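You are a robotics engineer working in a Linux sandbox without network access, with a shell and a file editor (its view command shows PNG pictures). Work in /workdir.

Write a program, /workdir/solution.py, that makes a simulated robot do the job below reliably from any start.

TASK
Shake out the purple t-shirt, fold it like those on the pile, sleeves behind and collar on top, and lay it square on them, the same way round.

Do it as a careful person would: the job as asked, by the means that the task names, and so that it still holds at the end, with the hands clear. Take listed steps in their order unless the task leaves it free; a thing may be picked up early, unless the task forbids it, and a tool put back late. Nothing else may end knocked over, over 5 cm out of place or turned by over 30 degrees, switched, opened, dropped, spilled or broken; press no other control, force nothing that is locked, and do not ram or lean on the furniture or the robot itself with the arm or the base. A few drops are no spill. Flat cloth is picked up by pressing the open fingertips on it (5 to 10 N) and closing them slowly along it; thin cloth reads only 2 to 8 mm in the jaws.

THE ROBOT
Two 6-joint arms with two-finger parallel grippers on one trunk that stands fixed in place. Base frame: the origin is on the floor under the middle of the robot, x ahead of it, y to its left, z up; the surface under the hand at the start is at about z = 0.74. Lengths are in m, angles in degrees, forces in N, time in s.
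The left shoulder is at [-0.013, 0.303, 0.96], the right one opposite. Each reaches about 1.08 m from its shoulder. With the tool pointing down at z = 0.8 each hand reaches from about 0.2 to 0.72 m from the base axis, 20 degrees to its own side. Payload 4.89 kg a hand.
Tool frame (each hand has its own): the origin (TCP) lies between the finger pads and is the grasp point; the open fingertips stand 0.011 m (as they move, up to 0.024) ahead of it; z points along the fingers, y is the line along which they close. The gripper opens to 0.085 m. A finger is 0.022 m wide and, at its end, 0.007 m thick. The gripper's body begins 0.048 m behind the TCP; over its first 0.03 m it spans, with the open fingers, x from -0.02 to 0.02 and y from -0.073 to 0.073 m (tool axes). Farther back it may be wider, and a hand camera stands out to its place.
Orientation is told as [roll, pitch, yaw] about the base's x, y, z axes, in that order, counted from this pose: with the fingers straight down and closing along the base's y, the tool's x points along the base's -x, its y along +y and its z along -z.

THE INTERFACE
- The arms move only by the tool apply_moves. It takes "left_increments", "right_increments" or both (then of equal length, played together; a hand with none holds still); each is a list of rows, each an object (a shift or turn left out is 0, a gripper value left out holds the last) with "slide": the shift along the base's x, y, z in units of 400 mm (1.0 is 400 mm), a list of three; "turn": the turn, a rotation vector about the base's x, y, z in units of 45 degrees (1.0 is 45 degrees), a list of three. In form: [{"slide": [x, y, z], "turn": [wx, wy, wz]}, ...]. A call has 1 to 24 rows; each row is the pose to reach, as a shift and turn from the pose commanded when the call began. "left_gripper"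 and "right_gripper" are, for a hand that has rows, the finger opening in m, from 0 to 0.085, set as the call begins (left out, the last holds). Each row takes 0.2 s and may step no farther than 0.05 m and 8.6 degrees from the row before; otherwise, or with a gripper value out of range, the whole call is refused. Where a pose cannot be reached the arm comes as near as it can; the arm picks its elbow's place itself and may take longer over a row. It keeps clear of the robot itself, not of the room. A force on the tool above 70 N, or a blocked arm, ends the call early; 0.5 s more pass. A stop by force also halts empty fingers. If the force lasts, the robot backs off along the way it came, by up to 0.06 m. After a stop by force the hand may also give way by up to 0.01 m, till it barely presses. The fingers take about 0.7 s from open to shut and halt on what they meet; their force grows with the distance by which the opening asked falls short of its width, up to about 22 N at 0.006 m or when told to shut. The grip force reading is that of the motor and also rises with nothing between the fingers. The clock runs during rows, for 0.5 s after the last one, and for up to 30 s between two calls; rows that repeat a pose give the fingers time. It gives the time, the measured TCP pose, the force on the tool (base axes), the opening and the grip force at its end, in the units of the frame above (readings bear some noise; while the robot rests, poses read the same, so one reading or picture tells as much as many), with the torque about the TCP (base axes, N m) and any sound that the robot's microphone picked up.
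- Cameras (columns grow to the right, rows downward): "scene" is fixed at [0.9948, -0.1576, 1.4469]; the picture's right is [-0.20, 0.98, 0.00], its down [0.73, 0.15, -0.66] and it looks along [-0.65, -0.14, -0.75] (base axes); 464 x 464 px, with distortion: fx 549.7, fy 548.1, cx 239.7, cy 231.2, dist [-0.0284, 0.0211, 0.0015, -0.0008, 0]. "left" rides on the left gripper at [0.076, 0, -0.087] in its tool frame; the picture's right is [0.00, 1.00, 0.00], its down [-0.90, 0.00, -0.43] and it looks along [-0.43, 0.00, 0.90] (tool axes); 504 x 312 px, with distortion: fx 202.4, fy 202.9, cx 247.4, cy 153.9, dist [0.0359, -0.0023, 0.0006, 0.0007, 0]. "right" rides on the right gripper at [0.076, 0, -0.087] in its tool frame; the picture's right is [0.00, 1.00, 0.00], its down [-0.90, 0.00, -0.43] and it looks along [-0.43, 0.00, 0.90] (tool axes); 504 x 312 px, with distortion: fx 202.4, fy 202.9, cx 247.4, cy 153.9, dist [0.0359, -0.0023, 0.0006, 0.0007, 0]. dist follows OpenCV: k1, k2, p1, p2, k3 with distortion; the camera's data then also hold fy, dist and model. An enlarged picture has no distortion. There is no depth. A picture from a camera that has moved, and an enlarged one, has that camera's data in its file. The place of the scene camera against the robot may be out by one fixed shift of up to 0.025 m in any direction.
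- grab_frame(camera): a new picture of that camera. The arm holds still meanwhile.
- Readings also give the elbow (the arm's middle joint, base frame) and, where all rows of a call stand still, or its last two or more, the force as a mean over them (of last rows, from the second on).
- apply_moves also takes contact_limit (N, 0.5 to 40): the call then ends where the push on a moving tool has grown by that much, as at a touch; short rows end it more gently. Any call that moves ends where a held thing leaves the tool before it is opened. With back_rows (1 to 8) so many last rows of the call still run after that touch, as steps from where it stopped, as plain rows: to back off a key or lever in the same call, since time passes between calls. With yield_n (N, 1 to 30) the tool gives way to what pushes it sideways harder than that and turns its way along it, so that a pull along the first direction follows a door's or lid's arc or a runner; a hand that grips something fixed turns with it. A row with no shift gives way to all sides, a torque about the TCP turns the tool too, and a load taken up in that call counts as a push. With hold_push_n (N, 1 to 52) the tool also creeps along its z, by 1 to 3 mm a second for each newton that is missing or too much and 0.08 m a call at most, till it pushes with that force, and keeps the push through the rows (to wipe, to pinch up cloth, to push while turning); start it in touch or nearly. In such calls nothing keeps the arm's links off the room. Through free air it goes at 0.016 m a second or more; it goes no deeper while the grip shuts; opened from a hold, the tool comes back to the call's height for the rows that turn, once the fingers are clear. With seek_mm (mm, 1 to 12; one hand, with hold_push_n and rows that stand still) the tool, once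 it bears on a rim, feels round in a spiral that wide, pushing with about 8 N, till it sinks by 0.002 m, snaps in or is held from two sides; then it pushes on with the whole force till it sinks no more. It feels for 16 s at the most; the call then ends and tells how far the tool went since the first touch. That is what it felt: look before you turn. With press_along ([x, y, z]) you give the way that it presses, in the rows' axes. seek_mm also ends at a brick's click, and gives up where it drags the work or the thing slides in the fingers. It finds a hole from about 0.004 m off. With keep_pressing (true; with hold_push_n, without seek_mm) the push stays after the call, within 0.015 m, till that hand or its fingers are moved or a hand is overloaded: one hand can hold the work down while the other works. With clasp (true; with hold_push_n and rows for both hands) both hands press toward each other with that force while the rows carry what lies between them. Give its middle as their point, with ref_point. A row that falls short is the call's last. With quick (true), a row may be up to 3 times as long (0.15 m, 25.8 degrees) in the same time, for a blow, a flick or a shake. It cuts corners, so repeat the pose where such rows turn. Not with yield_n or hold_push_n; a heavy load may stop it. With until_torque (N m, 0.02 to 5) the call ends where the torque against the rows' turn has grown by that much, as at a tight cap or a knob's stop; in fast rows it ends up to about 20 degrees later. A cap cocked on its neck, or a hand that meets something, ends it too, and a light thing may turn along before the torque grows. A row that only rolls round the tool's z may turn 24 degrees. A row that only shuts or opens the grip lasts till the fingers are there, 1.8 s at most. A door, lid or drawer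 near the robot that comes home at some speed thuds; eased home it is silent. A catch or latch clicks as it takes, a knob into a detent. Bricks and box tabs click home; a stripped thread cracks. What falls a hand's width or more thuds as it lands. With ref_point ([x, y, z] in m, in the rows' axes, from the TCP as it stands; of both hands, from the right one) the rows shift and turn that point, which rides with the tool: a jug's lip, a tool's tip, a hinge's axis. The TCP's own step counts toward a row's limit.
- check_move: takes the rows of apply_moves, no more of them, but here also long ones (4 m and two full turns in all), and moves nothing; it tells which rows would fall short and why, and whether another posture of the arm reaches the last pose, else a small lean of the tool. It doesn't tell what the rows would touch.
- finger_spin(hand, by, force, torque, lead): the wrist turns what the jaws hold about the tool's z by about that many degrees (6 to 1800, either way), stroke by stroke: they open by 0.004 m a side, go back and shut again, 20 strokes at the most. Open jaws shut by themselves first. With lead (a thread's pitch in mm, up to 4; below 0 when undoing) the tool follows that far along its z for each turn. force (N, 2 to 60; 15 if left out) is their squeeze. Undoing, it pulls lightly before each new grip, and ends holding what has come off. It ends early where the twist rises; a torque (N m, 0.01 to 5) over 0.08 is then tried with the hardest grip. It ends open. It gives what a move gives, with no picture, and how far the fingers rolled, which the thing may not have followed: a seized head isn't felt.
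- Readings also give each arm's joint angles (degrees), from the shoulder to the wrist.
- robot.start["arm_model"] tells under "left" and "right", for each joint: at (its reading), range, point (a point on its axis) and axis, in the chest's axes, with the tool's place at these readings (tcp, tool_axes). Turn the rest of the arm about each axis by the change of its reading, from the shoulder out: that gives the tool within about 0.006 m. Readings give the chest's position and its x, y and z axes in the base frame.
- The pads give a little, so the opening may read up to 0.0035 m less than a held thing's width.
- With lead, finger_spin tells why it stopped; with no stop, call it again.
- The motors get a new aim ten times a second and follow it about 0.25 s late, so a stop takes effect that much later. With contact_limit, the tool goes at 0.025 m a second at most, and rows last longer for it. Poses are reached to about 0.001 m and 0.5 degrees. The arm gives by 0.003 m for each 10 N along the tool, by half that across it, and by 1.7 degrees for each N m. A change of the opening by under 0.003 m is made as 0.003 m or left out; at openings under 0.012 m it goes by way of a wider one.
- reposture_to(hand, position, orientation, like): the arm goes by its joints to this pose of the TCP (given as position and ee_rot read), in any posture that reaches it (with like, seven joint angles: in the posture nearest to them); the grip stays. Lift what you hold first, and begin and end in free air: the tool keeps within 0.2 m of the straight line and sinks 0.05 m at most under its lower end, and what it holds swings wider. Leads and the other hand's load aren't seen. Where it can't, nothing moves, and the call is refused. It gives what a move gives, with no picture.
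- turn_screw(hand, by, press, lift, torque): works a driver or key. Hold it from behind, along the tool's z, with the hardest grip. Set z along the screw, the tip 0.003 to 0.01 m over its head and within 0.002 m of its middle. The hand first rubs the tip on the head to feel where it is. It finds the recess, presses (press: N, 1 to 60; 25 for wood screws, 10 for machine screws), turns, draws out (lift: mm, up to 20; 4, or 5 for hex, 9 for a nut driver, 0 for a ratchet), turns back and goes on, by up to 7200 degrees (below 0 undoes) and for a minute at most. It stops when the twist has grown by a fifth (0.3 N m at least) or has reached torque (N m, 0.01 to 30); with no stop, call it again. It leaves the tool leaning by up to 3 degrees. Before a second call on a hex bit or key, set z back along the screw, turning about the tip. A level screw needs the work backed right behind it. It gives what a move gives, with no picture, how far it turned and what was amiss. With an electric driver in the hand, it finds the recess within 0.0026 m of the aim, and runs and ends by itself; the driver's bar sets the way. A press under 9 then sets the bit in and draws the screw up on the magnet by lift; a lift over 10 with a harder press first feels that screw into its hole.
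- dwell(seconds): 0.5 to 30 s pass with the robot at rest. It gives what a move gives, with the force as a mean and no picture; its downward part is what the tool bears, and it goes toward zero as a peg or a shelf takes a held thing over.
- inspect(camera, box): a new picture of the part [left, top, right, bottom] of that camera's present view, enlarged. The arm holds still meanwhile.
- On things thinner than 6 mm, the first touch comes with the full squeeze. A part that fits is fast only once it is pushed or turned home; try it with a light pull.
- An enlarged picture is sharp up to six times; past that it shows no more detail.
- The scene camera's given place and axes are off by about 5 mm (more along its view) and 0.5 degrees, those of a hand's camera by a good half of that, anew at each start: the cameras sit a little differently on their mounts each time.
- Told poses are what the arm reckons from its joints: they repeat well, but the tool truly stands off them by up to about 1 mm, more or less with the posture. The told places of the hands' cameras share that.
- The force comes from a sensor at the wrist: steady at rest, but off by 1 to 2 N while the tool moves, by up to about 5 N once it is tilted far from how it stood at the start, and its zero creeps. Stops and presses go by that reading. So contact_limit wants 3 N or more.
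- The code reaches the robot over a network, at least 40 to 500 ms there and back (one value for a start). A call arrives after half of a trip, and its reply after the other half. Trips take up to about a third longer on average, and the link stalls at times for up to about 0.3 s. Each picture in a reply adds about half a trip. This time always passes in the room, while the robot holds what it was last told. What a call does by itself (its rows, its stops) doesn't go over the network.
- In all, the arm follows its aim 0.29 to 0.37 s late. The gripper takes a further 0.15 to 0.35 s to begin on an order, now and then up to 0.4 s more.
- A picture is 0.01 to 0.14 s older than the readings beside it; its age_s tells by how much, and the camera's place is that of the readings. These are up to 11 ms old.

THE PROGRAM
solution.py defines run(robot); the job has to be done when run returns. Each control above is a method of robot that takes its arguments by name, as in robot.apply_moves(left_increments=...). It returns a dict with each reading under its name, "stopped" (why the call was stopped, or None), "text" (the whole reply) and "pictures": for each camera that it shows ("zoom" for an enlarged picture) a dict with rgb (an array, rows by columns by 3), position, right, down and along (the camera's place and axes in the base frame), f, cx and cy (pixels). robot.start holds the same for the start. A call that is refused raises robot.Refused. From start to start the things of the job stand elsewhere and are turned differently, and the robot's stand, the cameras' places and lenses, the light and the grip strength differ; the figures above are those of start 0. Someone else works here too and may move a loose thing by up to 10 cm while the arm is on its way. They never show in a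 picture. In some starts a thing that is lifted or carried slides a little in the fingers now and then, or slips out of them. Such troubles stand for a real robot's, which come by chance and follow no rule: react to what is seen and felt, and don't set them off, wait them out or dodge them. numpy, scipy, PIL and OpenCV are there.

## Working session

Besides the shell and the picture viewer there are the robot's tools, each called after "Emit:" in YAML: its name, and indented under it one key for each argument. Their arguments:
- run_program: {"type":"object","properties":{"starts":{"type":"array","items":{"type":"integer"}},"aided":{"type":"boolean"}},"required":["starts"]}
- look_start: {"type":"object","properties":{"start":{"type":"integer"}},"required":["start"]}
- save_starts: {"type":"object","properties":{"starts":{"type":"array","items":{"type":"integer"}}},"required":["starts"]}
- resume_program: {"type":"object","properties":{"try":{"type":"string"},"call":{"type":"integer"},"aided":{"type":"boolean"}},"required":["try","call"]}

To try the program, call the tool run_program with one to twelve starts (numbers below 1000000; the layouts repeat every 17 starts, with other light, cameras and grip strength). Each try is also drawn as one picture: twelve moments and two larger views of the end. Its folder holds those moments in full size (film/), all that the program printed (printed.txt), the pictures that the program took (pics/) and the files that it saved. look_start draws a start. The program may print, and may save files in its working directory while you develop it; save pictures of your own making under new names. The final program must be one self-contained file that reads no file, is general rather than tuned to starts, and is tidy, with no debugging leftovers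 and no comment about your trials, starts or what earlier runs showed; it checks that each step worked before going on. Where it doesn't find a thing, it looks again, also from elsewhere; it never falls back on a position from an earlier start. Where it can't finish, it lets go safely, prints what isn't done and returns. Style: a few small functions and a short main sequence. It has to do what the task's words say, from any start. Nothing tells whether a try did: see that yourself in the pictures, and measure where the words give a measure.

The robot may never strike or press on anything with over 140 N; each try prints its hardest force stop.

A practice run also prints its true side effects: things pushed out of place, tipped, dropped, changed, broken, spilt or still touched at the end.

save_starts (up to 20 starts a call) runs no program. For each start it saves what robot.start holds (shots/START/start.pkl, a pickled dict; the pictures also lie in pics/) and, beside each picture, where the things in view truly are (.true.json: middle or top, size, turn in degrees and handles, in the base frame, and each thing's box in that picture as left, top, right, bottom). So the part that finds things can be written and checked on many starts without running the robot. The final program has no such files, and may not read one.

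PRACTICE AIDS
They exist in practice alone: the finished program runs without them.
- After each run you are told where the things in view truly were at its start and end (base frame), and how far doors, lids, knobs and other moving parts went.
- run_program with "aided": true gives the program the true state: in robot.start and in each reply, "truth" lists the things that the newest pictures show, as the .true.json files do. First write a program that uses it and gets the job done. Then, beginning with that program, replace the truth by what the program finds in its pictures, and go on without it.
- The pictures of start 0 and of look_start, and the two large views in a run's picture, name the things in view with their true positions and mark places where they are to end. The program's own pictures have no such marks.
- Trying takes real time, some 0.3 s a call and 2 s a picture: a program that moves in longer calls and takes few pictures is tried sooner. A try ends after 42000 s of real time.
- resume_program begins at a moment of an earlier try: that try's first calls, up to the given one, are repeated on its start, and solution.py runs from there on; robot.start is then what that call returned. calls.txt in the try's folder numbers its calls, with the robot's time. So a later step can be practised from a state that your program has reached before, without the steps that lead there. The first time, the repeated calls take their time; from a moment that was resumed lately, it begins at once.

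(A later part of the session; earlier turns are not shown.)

```bash
mkdir -p /workdir/dev && cd /workdir/dev && cat > lib0.py <<'E'
import time
import numpy as np, cv2
from scipy.spatial.transform import Rotation as Rot, Slerp
np.set_printoptions(precision=4, suppress=True, linewidth=160)
R0 = np.diag([-1., 1., -1.])
HANDS = ('left', 'right')
def rpy(r=0, p=0, y=0):
    return Rot.from_euler('xyz', [r, p, y], degrees=True).as_matrix() @ R0
def aim(z, y):
    z = np.array(z, float); z /= np.linalg.norm(z)
    y = np.array(y, float); y = y - z * (y @ z); y /= np.linalg.norm(y)
    return np.column_stack([np.cross(y, z), y, z])
class Bot:
    def __init__(s, robot):
        s.r = robot; s.last = robot.start; s.t0 = time.time()
    def pos(s, h): return np.array(s.last[h + '_position'])
    def rot(s, h): return rpy(*s.last[h + '_ee_rot'])
    def log(s, tag=''):
        l = s.last
        print(f"[{tag}] t={l['clock']} real={time.time()-s.t0:.0f} stop={l['stopped']}", *[f"\n    {h[0]} {l[h+'_position']} {l[h+'_ee_rot']} F{l[h+'_ft_force']} w={l[h+'_gripper_width']} g={l[h+'_grip_force']}" for h in HANDS], flush=True)
    def truth(s):
        for t in s.last.get('truth') or []:
            if 'purple' in t['name']: print('   TRUTH', t, flush=True); return t
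    def play(s, rows, grip=None, **kw):
        n = len(next(iter(rows.values())))
        for i in range(0, n, 24):
            a = dict(kw)
            for h, rr in rows.items():
                p0, r0 = (s.pos(h), s.rot(h)) if i == 0 else rr[i - 1]
                a[h + '_increments'] = [dict(slide=((p - p0) / .4).tolist(), turn=(Rot.from_matrix(r @ r0.T).as_rotvec(degrees=True) / 45).tolist()) for p, r in rr[i:i + 24]]
                if grip and h in grip: a[h + '_gripper'] = grip[h]
            s.last = s.r.apply_moves(**a)
            if s.last['stopped']: break
        return s.last
    def go(s, step=.045, turn=8, grip=None, hold=0, kw={}, **ways):
        ways = {h: (w if isinstance(w, list) else [w]) for h, w in ways.items()}
        cur = {h: (s.pos(h), s.rot(h)) for h in ways}
        rows = {h: [] for h in ways}
        for k in range(len(next(iter(ways.values())))):
            tg = {h: (cur[h][0] if ways[h][k][0] is None else np.array(ways[h][k][0], float), cur[h][1] if ways[h][k][1] is None else ways[h][k][1]) for h in ways}
            rv = {h: Rot.from_matrix(tg[h][1] @ cur[h][1].T).as_rotvec() for h in ways}
            n = max(1, *[int(np.ceil(max(np.linalg.norm(tg[h][0] - cur[h][0]) / step, np.degrees(np.linalg.norm(rv[h])) / turn))) for h in ways])
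            for h in ways:
                rows[h] += [(cur[h][0] + (tg[h][0] - cur[h][0]) * i / n, Rot.from_rotvec(rv[h] * i / n).as_matrix() @ cur[h][1]) for i in range(1, n + 1)]
            cur = tg
        for h in ways: rows[h] += [rows[h][-1]] * hold
        return s.play(rows, grip, **kw)
    def grip(s, n=1, **g):
        a = {}
        for h, w in g.items():
            a[h + '_increments'] = [{}] * n; a[h + '_gripper'] = w
        s.last = s.r.apply_moves(**a); return s.last
    def pic(s, cam, box=None):
        r = s.r.grab_frame(camera=cam) if box is None else s.r.inspect(camera=cam, box=box)
        s.lastpic = r
        for t in r.get('truth') or []:
            if 'purple' in t['name']: print('   TRUTH', t, flush=True)
        return r['pictures'][cam if box is None else 'zoom']
E
cat > e1.py <<'E'
def run(robot):
    b = Bot(robot)
    print([a for a in dir(robot) if not a.startswith('_')])
    t = b.truth(); c = np.array(t['centre'])
    b.go(right=([c[0], c[1], .98], rpy()), left=([.55, .55, 1.1], rpy())); b.log('above')
    print(b.last['text'], b.last.keys(), b.last['pictures'].keys())
    p = b.pic('right', [0, 0, 504, 312]); print({k: (v if k != 'rgb' else v.shape) for k, v in p.items()}); print(b.lastpic['text'], b.lastpic.keys()); b.log('pic')
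    p = b.pic('right', [170, 20, 330, 180]); print({k: (v if k != 'rgb' else v.shape) for k, v in p.items()}); b.log('pic')
    b.go(right=([c[0], c[1], .80], rpy())); b.log('down')
    b.grip(right=0); b.log('shut')
    b.go(right=([.55, c[1], 1.3], rpy()), hold=3); b.log('up')
    b.pic('scene'); b.pic('left'); b.pic('right'); b.log('pics')
E
cat lib0.py e1.py > ../solution.py
```

```text
(no output)
```

Emit:
run_program:
  starts: [1]
  aided: true

```text
start 1: the program ran to its end; ended at 12 s after 9 calls; force stops 0; side effects: tee is still touched; picture: runs/003_start1/film.png
truly, at the start (base frame, m): purple t-shirt middle [0.669, 0.165, 0.772], its own corners (two of the hem, then the upper outer ends) [[0.59, 0.159, 0.741], [0.662, 0.168, 0.741], [0.718, 0.066, 0.741], [0.614, 0.241, 0.741]], the middle of its top edge [0.753, 0.141, 0.745], 20% lying open; folded pink t-shirt middle [0.685, -0.235, 0.771], turned -121.0 degrees; washing tub middle [0.624, 0.552, 0.782], turned -97.0 degrees; folded yellow t-shirt middle [0.682, -0.236, 0.75], turned -122.0 degrees
truly, at the end (base frame, m): purple t-shirt middle [0.571, 0.165, 1.129], its own corners (two of the hem, then the upper outer ends) [[0.504, 0.125, 1.061], [0.549, 0.158, 1.103], [0.645, 0.112, 1.062], [0.519, 0.195, 0.97]], the middle of its top edge [0.662, 0.172, 1.1], 13% lying open; washing tub middle [0.624, 0.552, 0.782], turned -97.0 degrees
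, 0.263, 0.744], [0.568, 0.215, 0.744], [0.716, 0.047, 0.748]], 'top_z': 0.851, 'own_corners': [[0.59, 0.159, 0.741], [0.662, 0.168, 0.741], [0.718, 0.066, 0.741], [0.614, 0.241, 0.741]], 'lies_open': 0.2, 'neck': [0.753, 0.141, 0.745]}
{'position': array([0.5928, 0.165 , 1.0677]), 'right': array([0.003 , 1.    , 0.0019]), 'down': array([ 0.9036, -0.0035,  0.4282]), 'along': array([ 0.4282,  0.0005, -0.9036]), 'f': 400.9, 'cx': 247.0, 'cy': 261.0, 'age_s': 0.068, 'rgb': (313, 504, 3)}
[pic] t=2.3 real=6 stop=None 
    l [0.5497, 0.5498, 1.1002] [-0.1, -0.1, 0.0] F[0.0, 0.2, -0.1] w=0.0851 g=0.0 
    r [0.6691, 0.1648, 0.9801] [-0.2, 0.1, -0.1] F[0.4, -1.2, 1.0] w=0.0851 g=0.0
[down] t=4.8 real=17 stop=None 
    l [0.5497, 0.5502, 1.0999] [0.0, 0.0, 0.0] F[-0.1, 0.7, 0.1] w=0.0851 g=0.1 
    r [0.6692, 0.1655, 0.7997] [0.0, 0.0, -0.1] F[-0.7, -0.7, 0.9] w=0.0851 g=0.0
[shut] t=8.0 real=75 stop=None 
    l [0.5498, 0.5502, 1.0998] [0.0, 0.0, 0.0] F[0.1, 0.4, -0.2] w=0.0851 g=0.0 
    r [0.6692, 0.1657, 0.8004] [0.1, 0.0, -0.1] F[-0.5, -0.8, 0.8] w=0.0107 g=39.5
[up] t=10.8 real=139 stop=None 
    l [0.5499, 0.5505, 1.0996] [0.0, 0.0, 0.0] F[-0.7, 0.0, -0.3] w=0.0851 g=0.1 
    r [0.5735, 0.1638, 1.195] [0.4, -0.4, 0.4] F[-0.5, 0.1, 0.3] w=0.0107 g=39.1
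   TRUTH {'name': 'purple t-shirt', 'centre': [0.571, 0.165, 1.129], 'corners': [[0.654, 0.101, 1.068], [0.67, 0.181, 1.114], [0.462, 0.167, 1.041], [0.506, 0.101, 1.09]], 'top_z': 1.228, 'own_corners': [[0.506, 0.124, 1.061], [0.549, 0.158, 1.104], [0.644, 0.111, 1.063], [0.519, 0.194, 0.97]], 'lies_open': 0.13, 'neck': [0.662, 0.171, 1.1]}
   TRUTH {'name': 'purple t-shirt', 'centre': [0.571, 0.165, 1.129], 'corners': [[0.655, 0.102, 1.068], [0.671, 0.182, 1.115], [0.462, 0.17, 1.04], [0.506, 0.101, 1.089]], 'top_z': 1.228, 'own_corners': [[0.506, 0.124, 1.06], [0.55, 0.158, 1.103], [0.645, 0.112, 1.062], [0.521, 0.194, 0.97]], 'lies_open': 0.13, 'neck': [0.662, 0.172, 1.1]}
   TRUTH {'name': 'purple t-shirt', 'centre': [0.571, 0.165, 1.129], 'corners': [[0.654, 0.101, 1.068], [0.671, 0.181, 1.114], [0.459, 0.175, 1.042], [0.506, 0.102, 1.09]], 'top_z': 1.228, 'own_corners': [[0.505, 0.125, 1.06], [0.549, 0.158, 1.103], [0.645, 0.111, 1.063], [0.518, 0.193, 0.97]], 'lies_open': 0.13, 'neck': [0.662, 0.171, 1.099]}
[pics] t=10.8 real=172 stop=None 
    l [0.5499, 0.5505, 1.0996] [0.0, 0.0, 0.0] F[-0.7, 0.0, -0.3] w=0.0851 g=0.1 
    r [0.5735, 0.1638, 1.195] [0.4, -0.4, 0.4] F[-0.5, 0.1, 0.3] w=0.0107 g=39.1
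```

```bash
cd /workdir; ls -R runs/003_start1; cat runs/003_start1/calls.txt; head -c 4000 runs/003_start1/printed.txt
```

```text
runs/003_start1:
calls.txt
film
film.png
pics
printed.txt
solution.py

runs/003_start1/film:
00_0s.png
01_0s.png
02_8s.png
03_8s.png
04_8s.png
05_8s.png
06_11s.png
07_11s.png
08_11s.png
09_11s.png
10_12s.png
11_12s.png

runs/003_start1/pics:
000_left.json
000_left.png
000_right.json
000_right.png
000_scene.json
000_scene.png
002_zoom.json
002_zoom.png
003_zoom.json
003_zoom.png
008_scene.json
008_scene.png
009_left.json
009_left.png
010_right.json
010_right.png
1 2.3 s apply_moves
2 2.5 s inspect
3 2.9 s inspect
4 4.8 s apply_moves
5 8.0 s apply_moves
6 10.8 s apply_moves
7 11.0 s grab_frame
8 11.4 s grab_frame
9 11.7 s grab_frame
['Refused', 'start']
   TRUTH {'name': 'purple t-shirt', 'centre': [0.669, 0.165, 0.772], 'corners': [[0.767, 0.12, 0.742], [0.598, 0.263, 0.744], [0.568, 0.215, 0.744], [0.716, 0.047, 0.748]], 'top_z': 0.851, 'own_corners': [[0.59, 0.159, 0.741], [0.662, 0.168, 0.741], [0.718, 0.066, 0.741], [0.614, 0.241, 0.741]], 'lies_open': 0.2, 'neck': [0.753, 0.141, 0.745]}
[above] t=2.3 real=4 stop=None 
    l [0.5497, 0.5498, 1.1002] [-0.1, -0.1, 0.0] F[0.0, 0.2, -0.1] w=0.0851 g=0.0 
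    r [0.6691, 0.1648, 0.9801] [-0.2, 0.1, -0.1] F[0.4, -1.2, 1.0] w=0.0851 g=0.0
clock: 2.3
left_position: [0.5497, 0.5498, 1.1002]
left_ee_rot: [-0.1, -0.1, 0.0]
left_ft_force: [0.0, 0.2, -0.1]
left_ft_torque: [-0.03, -0.01, -0.01]
left_gripper_width: 0.0851
left_grip_force: 0.0
left_joint angles: [-30.3, -0.2, 0.0, 96.5, 96.3, 89.8, -30.3]
left_elbow: [0.062, 0.413, 1.385]
right_position: [0.6691, 0.1648, 0.9801]
right_ee_rot: [-0.2, 0.1, -0.1]
right_ft_force: [0.4, -1.2, 1.0]
right_ft_torque: [0.15, 0.07, 0.01]
right_gripper_width: 0.0851
right_grip_force: 0.0
right_joint angles: [34.7, 53.7, 0.0, 34.7, 88.3, 90.1, 34.8]
right_elbow: [0.338, -0.2189, 1.211]
left joints allow a turn about the tool's z of: [140.0, -200.0]
right joints allow a turn about the tool's z of: [140.0, -210.0]
chest position: [-0.0001, -0.0001, 0.9601]
chest axes: [[1.0, 0.0002, 0.0001], [-0.0002, 1.0, 0.0001], [-0.0001, -0.0001, 1.0]] dict_keys(['stopped', 'text', 'clock', 'left_position', 'left_ee_rot', 'left_ft_force', 'left_ft_torque', 'left_gripper_width', 'left_grip_force', 'left_joint angles', 'left_elbow', 'right_position', 'right_ee_rot', 'right_ft_force', 'right_ft_torque', 'right_gripper_width', 'right_grip_force', 'right_joint angles', 'right_elbow', "left joints allow a turn about the tool's z of", "right joints allow a turn about the tool's z of", 'chest position', 'chest axes', 'truth', 'pictures']) dict_keys([])
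   TRUTH {'name': 'purple t-shirt', 'centre': [0.669, 0.165, 0.772], 'corners': [[0.767, 0.12, 0.742], [0.598, 0.263, 0.744], [0.568, 0.215, 0.744], [0.716, 0.047, 0.748]], 'top_z': 0.851, 'own_corners': [[0.59, 0.159, 0.741], [0.662, 0.168, 0.741], [0.718, 0.066, 0.741], [0.614, 0.241, 0.741]], 'lies_open': 0.2, 'neck': [0.753, 0.141, 0.745]}
{'position': array([0.5931, 0.1646, 1.0678]), 'right': array([0.0028, 1.    , 0.001 ]), 'down': array([ 0.9038, -0.0029,  0.4279]), 'along': array([ 0.4279, -0.0002, -0.9038]), 'f': 207.3, 'cx': 248.2, 'cy': 154.4, 'age_s': 0.08, 'rgb': (313, 504, 3)}
1.02 times; it has an f, cx and cy of its own dict_keys(['stopped', 'text', '1.02 times; it has an f, cx and cy of its own', 'truth', 'pictures'])
[pic] t=2.3 real=5 stop=None 
    l [0.5497, 0.5498, 1.1002] [-0.1, -0.1, 0.0] F[0.0, 0.2, -0.1] w=0.0851 g=0.0 
    r [0.6691, 0.1648, 0.9801] [-0.2, 0.1, -0.1] F[0.4, -1.2, 1.0] w=0.0851 g=0.0
   TRUTH {'name': 'purple t-shirt', 'centre': [0.669, 0.165, 0.772], 'corners': [[0.767, 0.12, 0.742], [0.598, 0.263, 0.744], [0.568, 0.215, 0.744], [0.716, 0.047, 0.748]], 'top_z': 0.851, 'own_corners': [[0.59, 0.159, 0.741], [0.662, 0.168, 0.741], [0.718, 0.066, 0.741], [0.614, 0.241, 0.741]], 'lies_open': 0.2, 'neck': [0.753, 0.141, 0.745]}
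{'position': array([0.5928, 0.165 , 1.0677]), 'right': array([0.003 , 1.    , 0.0019]), 'down': array([ 0.9036, -0.0035,  0.4282]), 'along': array([ 0.4282,  0.0005, -0.9036]), 'f': 400.9, 'cx': 247.0, 'cy': 261.0, 'age_s': 0.068, 'rgb': (313, 504, 3)}
[pic] t=2.3 real=6 stop=None 
    l [0.5497, 0.5498, 1.1002] [-0.1, -0.1, 0.0] F[0.0, 0.2, -0.1] w=0.0851 g=0.0 
    r [0.6691, 0.1648, 0.9801] [-0.2, 0.1, -0.1] F[0.4, -1.2, 1.0] w=0.0851 g=0.0
[down] t=4.8 real=17 stop=None 
    l [0.5497, 0.5502, 1.0999] [0.0, 0.0, 0.0] F[-0.1, 0.7, 0.1] w=0.0851 g=0.1 
    r [0.6692, 0.1655, 0.7997] [0.0, 0.0, -0.1] F[-0.7, -0.7, 0.9] w=0.0851 g=0.0
[shut] t=8.0 real=75 stop=None 
    l [0.5498, 0.5502, 1.0998] [0.0, 0.0, 0.0] F[0.1, 0.4, -0.2] w=0.0851 g=0.0 
    r [0.6692, 0.1657, 0.8004] [0.1, 0.0, -0.1]
```

View /workdir/runs/003_start1/film.png

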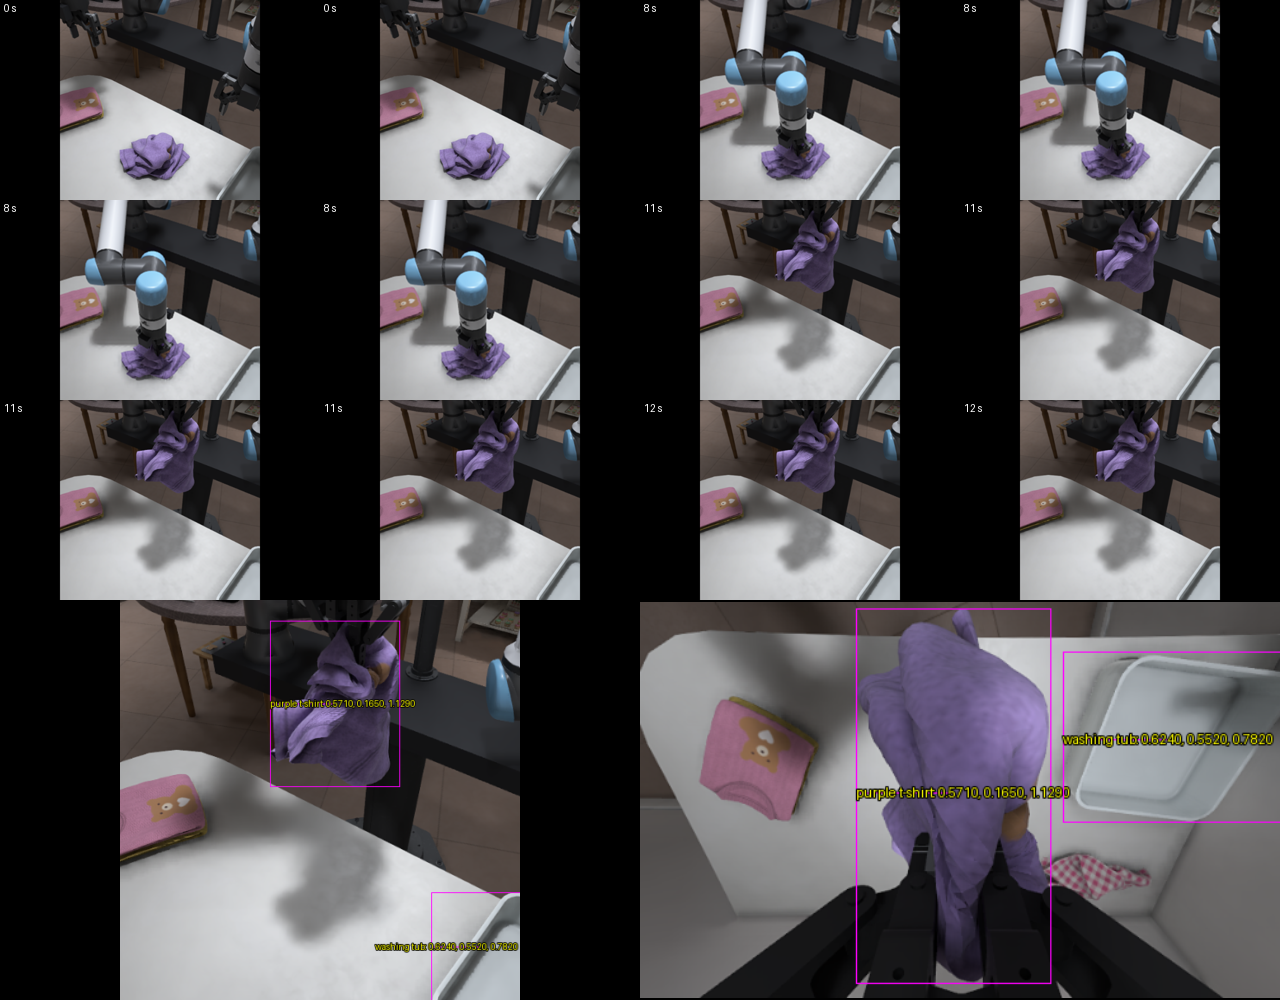

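```bash
cd /workdir; python3 -c "
import cv2,numpy as np
a=[cv2.imread('runs/003_start1/pics/'+n+'.png')[:312] for n in ['002_zoom','003_zoom','009_left','010_right']]
cv2.imwrite('v/a.png',cv2.resize(np.vstack([np.hstack(a[:2]),np.hstack(a[2:])]),None,fx=1.4,fy=1.4,interpolation=cv2.INTER_CUBIC))"; lscpu | head -20
```

```text
bash: lscpu: command not found
```

View /workdir/v/a.png

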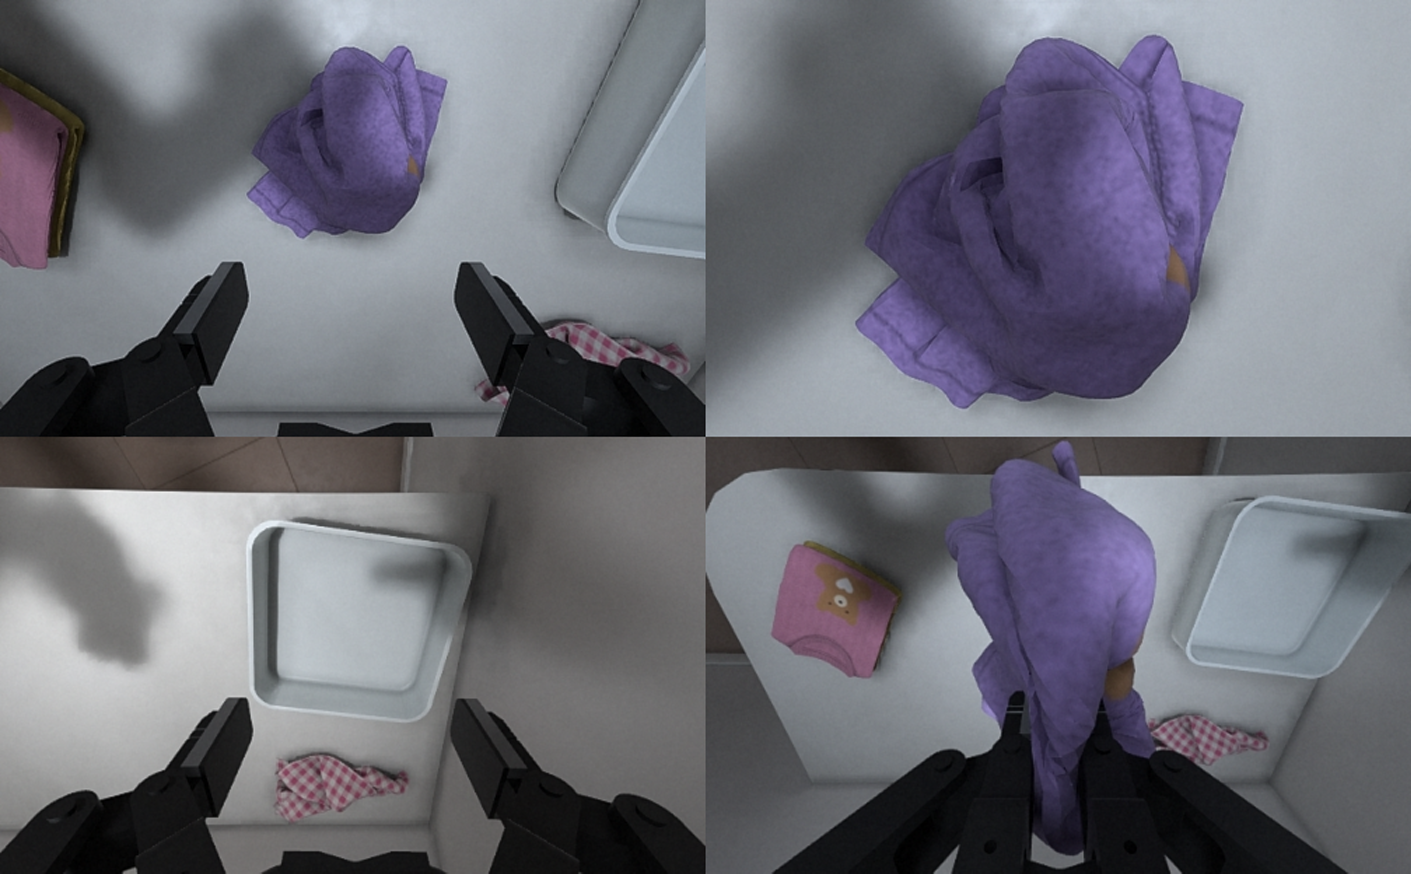

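```bash
cd /workdir/dev && cat > geo.py <<'E'
import numpy as np, cv2, json, pickle
def load(path):
    p = json.load(open(path.replace('.png', '.json')))
    for k in ('position', 'right', 'down', 'along', 'dist'):
        if k in p: p[k] = np.array(p[k], float)
    p['rgb'] = cv2.imread(path)[..., ::-1].copy()
    return p
def project(p, P):
    d = P - p['position']
    z = d @ p['along']; z = np.where(z > 1e-3, z, np.nan)
    x = d @ p['right'] / z; y = d @ p['down'] / z
    k1, k2, p1, p2, k3 = p.get('dist', np.zeros(5))
    r2 = x * x + y * y
    g = np.where(r2 < 4, 1 + k1 * r2 + k2 * r2 ** 2 + k3 * r2 ** 3, np.nan)
    xd = x * g + 2 * p1 * x * y + p2 * (r2 + 2 * x * x); yd = y * g + p1 * (r2 + 2 * y * y) + 2 * p2 * x * y
    return np.stack([p['f'] * xd + p['cx'], p.get('fy', p['f']) * yd + p['cy']], -1)
def ortho(p, x0, x1, y0, y1, res=.002, z=.74):
    X, Y = np.meshgrid(np.arange(x1, x0, -res), np.arange(y1, y0, -res), indexing='ij')
    uv = np.nan_to_num(project(p, np.stack([X, Y, np.full_like(X, z)], -1)), nan=-9).astype(np.float32)
    return cv2.remap(p['rgb'], uv[..., 0], uv[..., 1], cv2.INTER_LINEAR)
def stretch(side, tcp, zt):
    """wrist distance from the shoulder (limit 0.817)"""
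    B = np.array([.06, .42 * side, .96]); W = tcp - .242 * zt - B
    r = np.hypot(W[..., 0], W[..., 1]); phi = np.arctan2(W[..., 1], W[..., 0]) + side * np.arcsin(np.clip(.134 / r, -1, 1))
    n = side * np.stack([np.sin(phi), -np.cos(phi), 0 * phi], -1)
    a = np.cross(n, zt) * side; a /= np.linalg.norm(a, axis=-1, keepdims=True)
    return np.linalg.norm(W - .134 * n - .1 * a, axis=-1)
E
python3 - <<'E'
from geo import *
print(stretch(-1,np.array([0.5735, 0.1638, 1.195]),np.array([0,0,-1.])), stretch(1,np.array([0.5583, -0.0497, 1.0291]),np.array([0,0,-1.])), np.linalg.norm(np.array([0.541, 0.1109, 0.3112])-[.06,.42,0]))
ims=[]
for s in [0,4,6,16,1,3,7,15]:
    d=pickle.load(open(f'../shots/{s}/start.pkl','rb'))
    res=.004
    o=[ortho(d['pictures'][c],0,1.3,-1.1,.9,res) for c in ('left','right')]
    im=np.maximum(*o)[...,::-1].copy()
    X,Y=np.meshgrid(np.arange(1.3,0,-res),np.arange(.9,-1.1,-res),indexing='ij')
    for side,col in((1,(0,255,0)),(-1,(0,0,255))):
        for tilt in (0,45):
            dd=np.stack([X-.06,Y-.42*side,0*X],-1); dd/=np.linalg.norm(dd,axis=-1,keepdims=True)
            zt=dd*np.sin(np.radians(tilt))+np.array([0,0,-np.cos(np.radians(tilt))])
            m=(stretch(side,np.stack([X,Y,0*X+.755],-1),zt)<.81).astype(np.uint8)
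            cv2.drawContours(im,cv2.findContours(m,cv2.RETR_EXTERNAL,1)[0],-1,col,1)
    cv2.putText(im,str(s),(5,25),0,1,(0,255,255),2); ims.append(im)
ims.append(0*im)
cv2.imwrite('../v/a.png',np.vstack([np.hstack(ims[i:i+3]) for i in (0,3,6)]))
E
```

```text
0.8190877586434929 0.6507229346355345 0.6509602522427925
```

View /workdir/v/a.png

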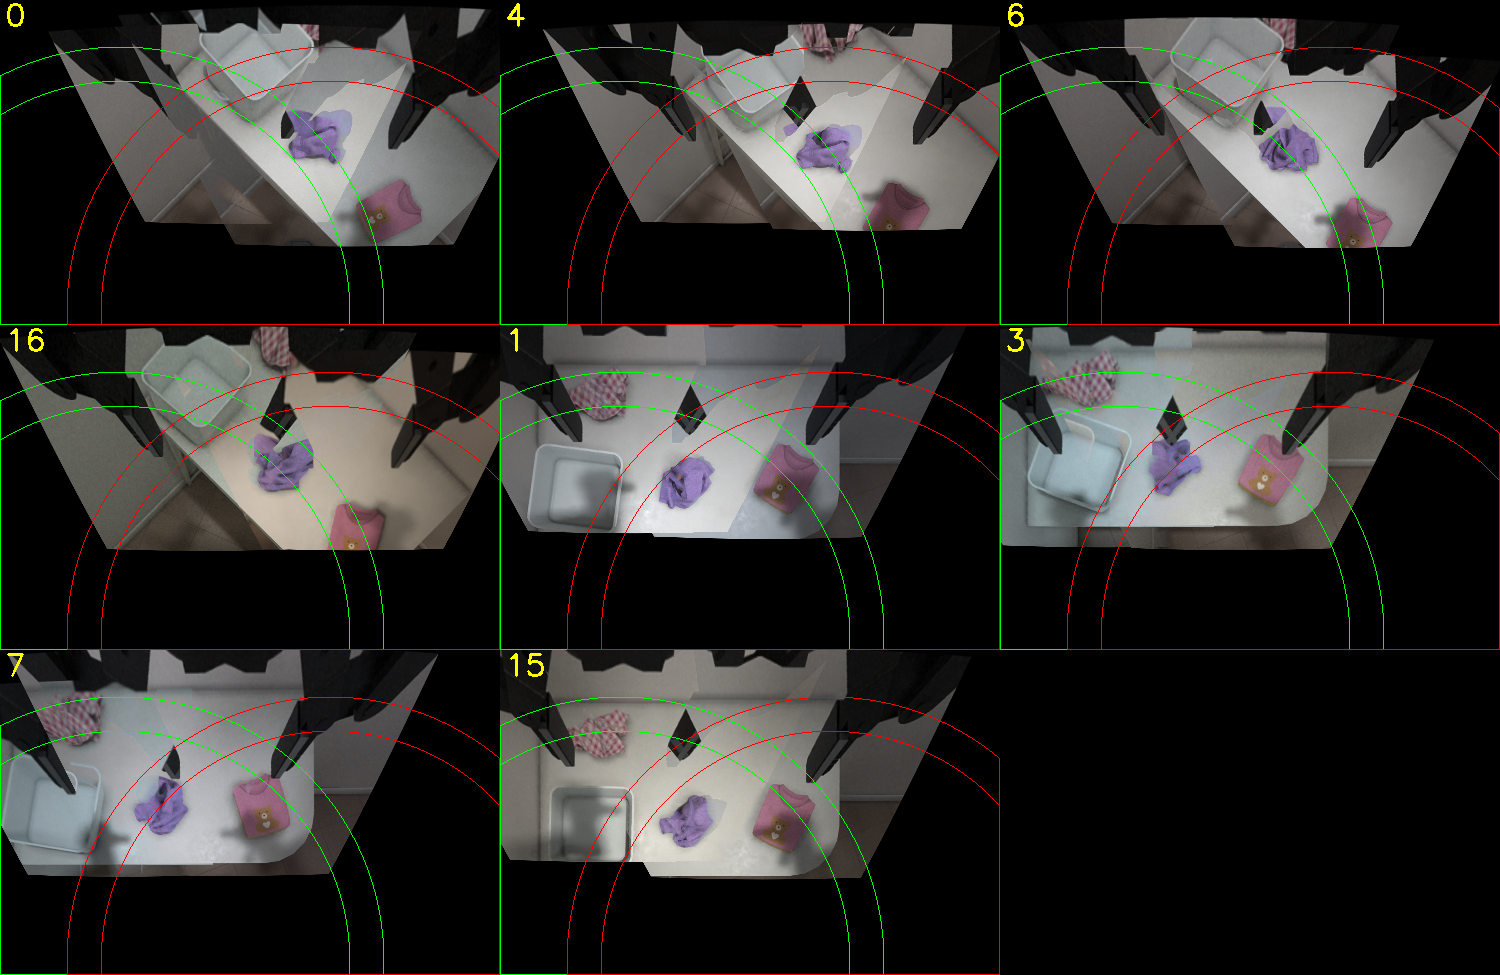

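```bash
cd /workdir/dev && python3 - <<'E'
import json
from geo import *
ims=[]
for s in [1,5,15]:
    t=json.load(open(f'../shots/{s}/pics/000_left.true.json'))['things'][0]; print(s,t)
    d=pickle.load(open(f'../shots/{s}/start.pkl','rb'))
    row=[]
    for c in ('left','right','scene'):
        p=d['pictures'][c]; im=p['rgb'][...,::-1].copy()
        uv=project(p,np.array(t['own_corners']+[t['neck'],t['centre']]))
        u,v=uv[-1].astype(int); h=80 if c!='scene' else 110
        im=cv2.resize(cv2.getRectSubPix(im,(2*h,2*h),(float(u),float(v))),(440,440),interpolation=cv2.INTER_CUBIC)
        for q,n in zip(uv,['H0','H1','S0','S1','N']):
            q=((q-[u,v])*220/h+220).astype(int); cv2.circle(im,tuple(q),3,(0,255,255),-1); cv2.putText(im,n,tuple(q),0,.5,(0,0,255),1)
        row.append(im)
    ims.append(np.hstack(row))
cv2.imwrite('../v/a.png',np.vstack(ims))
E
```

```text
1 {'name': 'purple t-shirt', 'centre': [0.669, 0.165, 0.772], 'corners': [[0.767, 0.12, 0.742], [0.598, 0.263, 0.744], [0.568, 0.215, 0.744], [0.716, 0.047, 0.748]], 'top_z': 0.851, 'own_corners': [[0.59, 0.159, 0.741], [0.662, 0.168, 0.741], [0.718, 0.066, 0.741], [0.614, 0.241, 0.741]], 'lies_open': 0.2, 'neck': [0.753, 0.141, 0.745], 'box': [86, 65, 186, 168]}
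5 {'name': 'purple t-shirt', 'centre': [0.616, 0.168, 0.775], 'corners': [[0.722, 0.15, 0.742], [0.617, 0.261, 0.747], [0.512, 0.177, 0.747], [0.622, 0.048, 0.751]], 'top_z': 0.857, 'own_corners': [[0.623, 0.212, 0.741], [0.643, 0.162, 0.742], [0.626, 0.052, 0.741], [0.558, 0.208, 0.741]], 'lies_open': 0.18, 'neck': [0.615, 0.138, 0.796], 'box': [40, 37, 153, 146]}
15 {'name': 'purple t-shirt', 'centre': [0.616, 0.142, 0.775], 'corners': [[0.72, 0.133, 0.747], [0.61, 0.261, 0.751], [0.51, 0.16, 0.742], [0.615, 0.048, 0.747]], 'top_z': 0.857, 'own_corners': [[0.609, 0.098, 0.741], [0.589, 0.148, 0.742], [0.607, 0.257, 0.741], [0.674, 0.102, 0.741]], 'lies_open': 0.19, 'neck': [0.617, 0.171, 0.796], 'box': [55, 35, 172, 141]}
```

View /workdir/v/a.png

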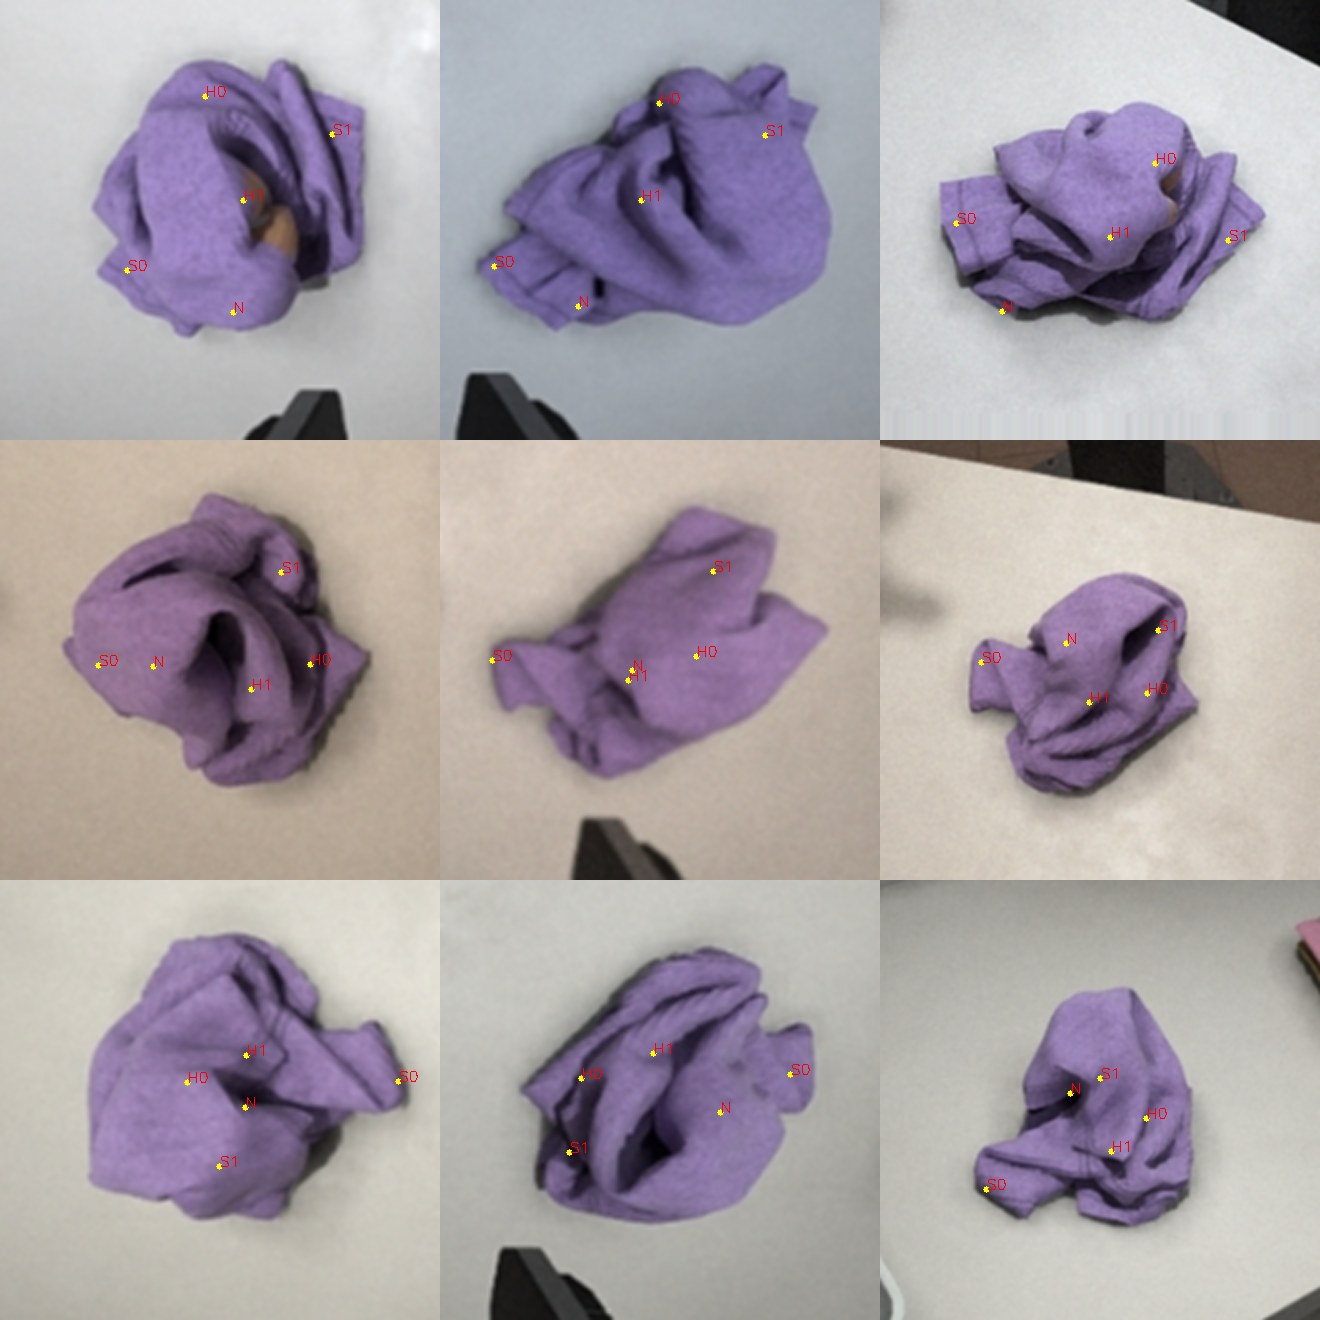

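```bash
cd /workdir/dev && cat > e2.py <<'E'
def press_pinch(b, hands, force=7):
    rows = lambda n: {h + '_increments': [{}] * n for h in hands}
    b.last = b.r.apply_moves(hold_push_n=force, **rows(4)); b.log('pressed')
    b.last = b.r.apply_moves(hold_push_n=force, **rows(4), **{h + '_gripper': 0 for h in hands}); b.log('pinched')
def run(robot):
    b = Bot(robot)
    t = b.truth(); c = np.array(t['centre']); S0, S1 = map(np.array, t['own_corners'][2:])
    up = np.array([0, 0, 1.])
    if t['lies_open'] == .2:
        Rl, Rr = aim([0, -.35, -1], [0, 1, 0]), aim([0, .35, -1], [0, 1, 0])
        Rl, Rr = aim([0, -.35, -1], [1, 0, 0]) , aim([0, .35, -1], [-1, 0, 0])
        S1 = S1 + [0, .008, 0]
        b.go(left=[(S1 + .12 * up, Rl), (S1 + .032 * up, Rl)], right=[(S0 + .12 * up, Rr), (S0 + .032 * up, Rr)], grip=dict(left=.04, right=.04)); b.log('down')
        b.pic('left'); b.pic('right')
        press_pinch(b, HANDS)
        b.go(left=([.55, .35, 1.2], None), right=([.55, -.05, 1.2], None)); b.log('up'); b.pic('scene')
        b.go(left=([.55, .55, 1.2], None), right=([.55, -.25, 1.2], None), kw=dict(contact_limit=4)); b.log('stretch'); b.pic('scene'); b.pic('left'); b.pic('right')
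    else:
        h, o = ('left', 'right')
        d = S0 - c; d[2] = 0; d /= np.linalg.norm(d)
        R = rpy(0, 0, 0)
        b.go(left=[(S0 - .005 * d + .2 * up, R), (S0 - .005 * d + .032 * up, R)], right=[([.4, -.3, 1.1], None)] * 2, grip=dict(left=.04)); b.log('down')
        b.pic('left')
        press_pinch(b, [h])
        Rc = aim([.3, 1, 0.2], [-1, .3, 0])
        b.go(left=([.58, .17, 1.3], rpy(0, -30, 0)), right=([.45, -.2, 1.0], Rc)); b.log('up'); b.pic('scene'); b.pic('right')
        p = b.pos(h); R = b.rot(h)
        b.play(dict(left=[(p + [0, 0, dz], R) for dz in [-.14, -.14, 0, 0, -.14, -.14, 0, 0, 0]]), quick=True); b.log('shake'); b.pic('scene'); b.pic('right')
E
cat lib0.py e2.py > ../solution.py
```

```text
(no output)
```

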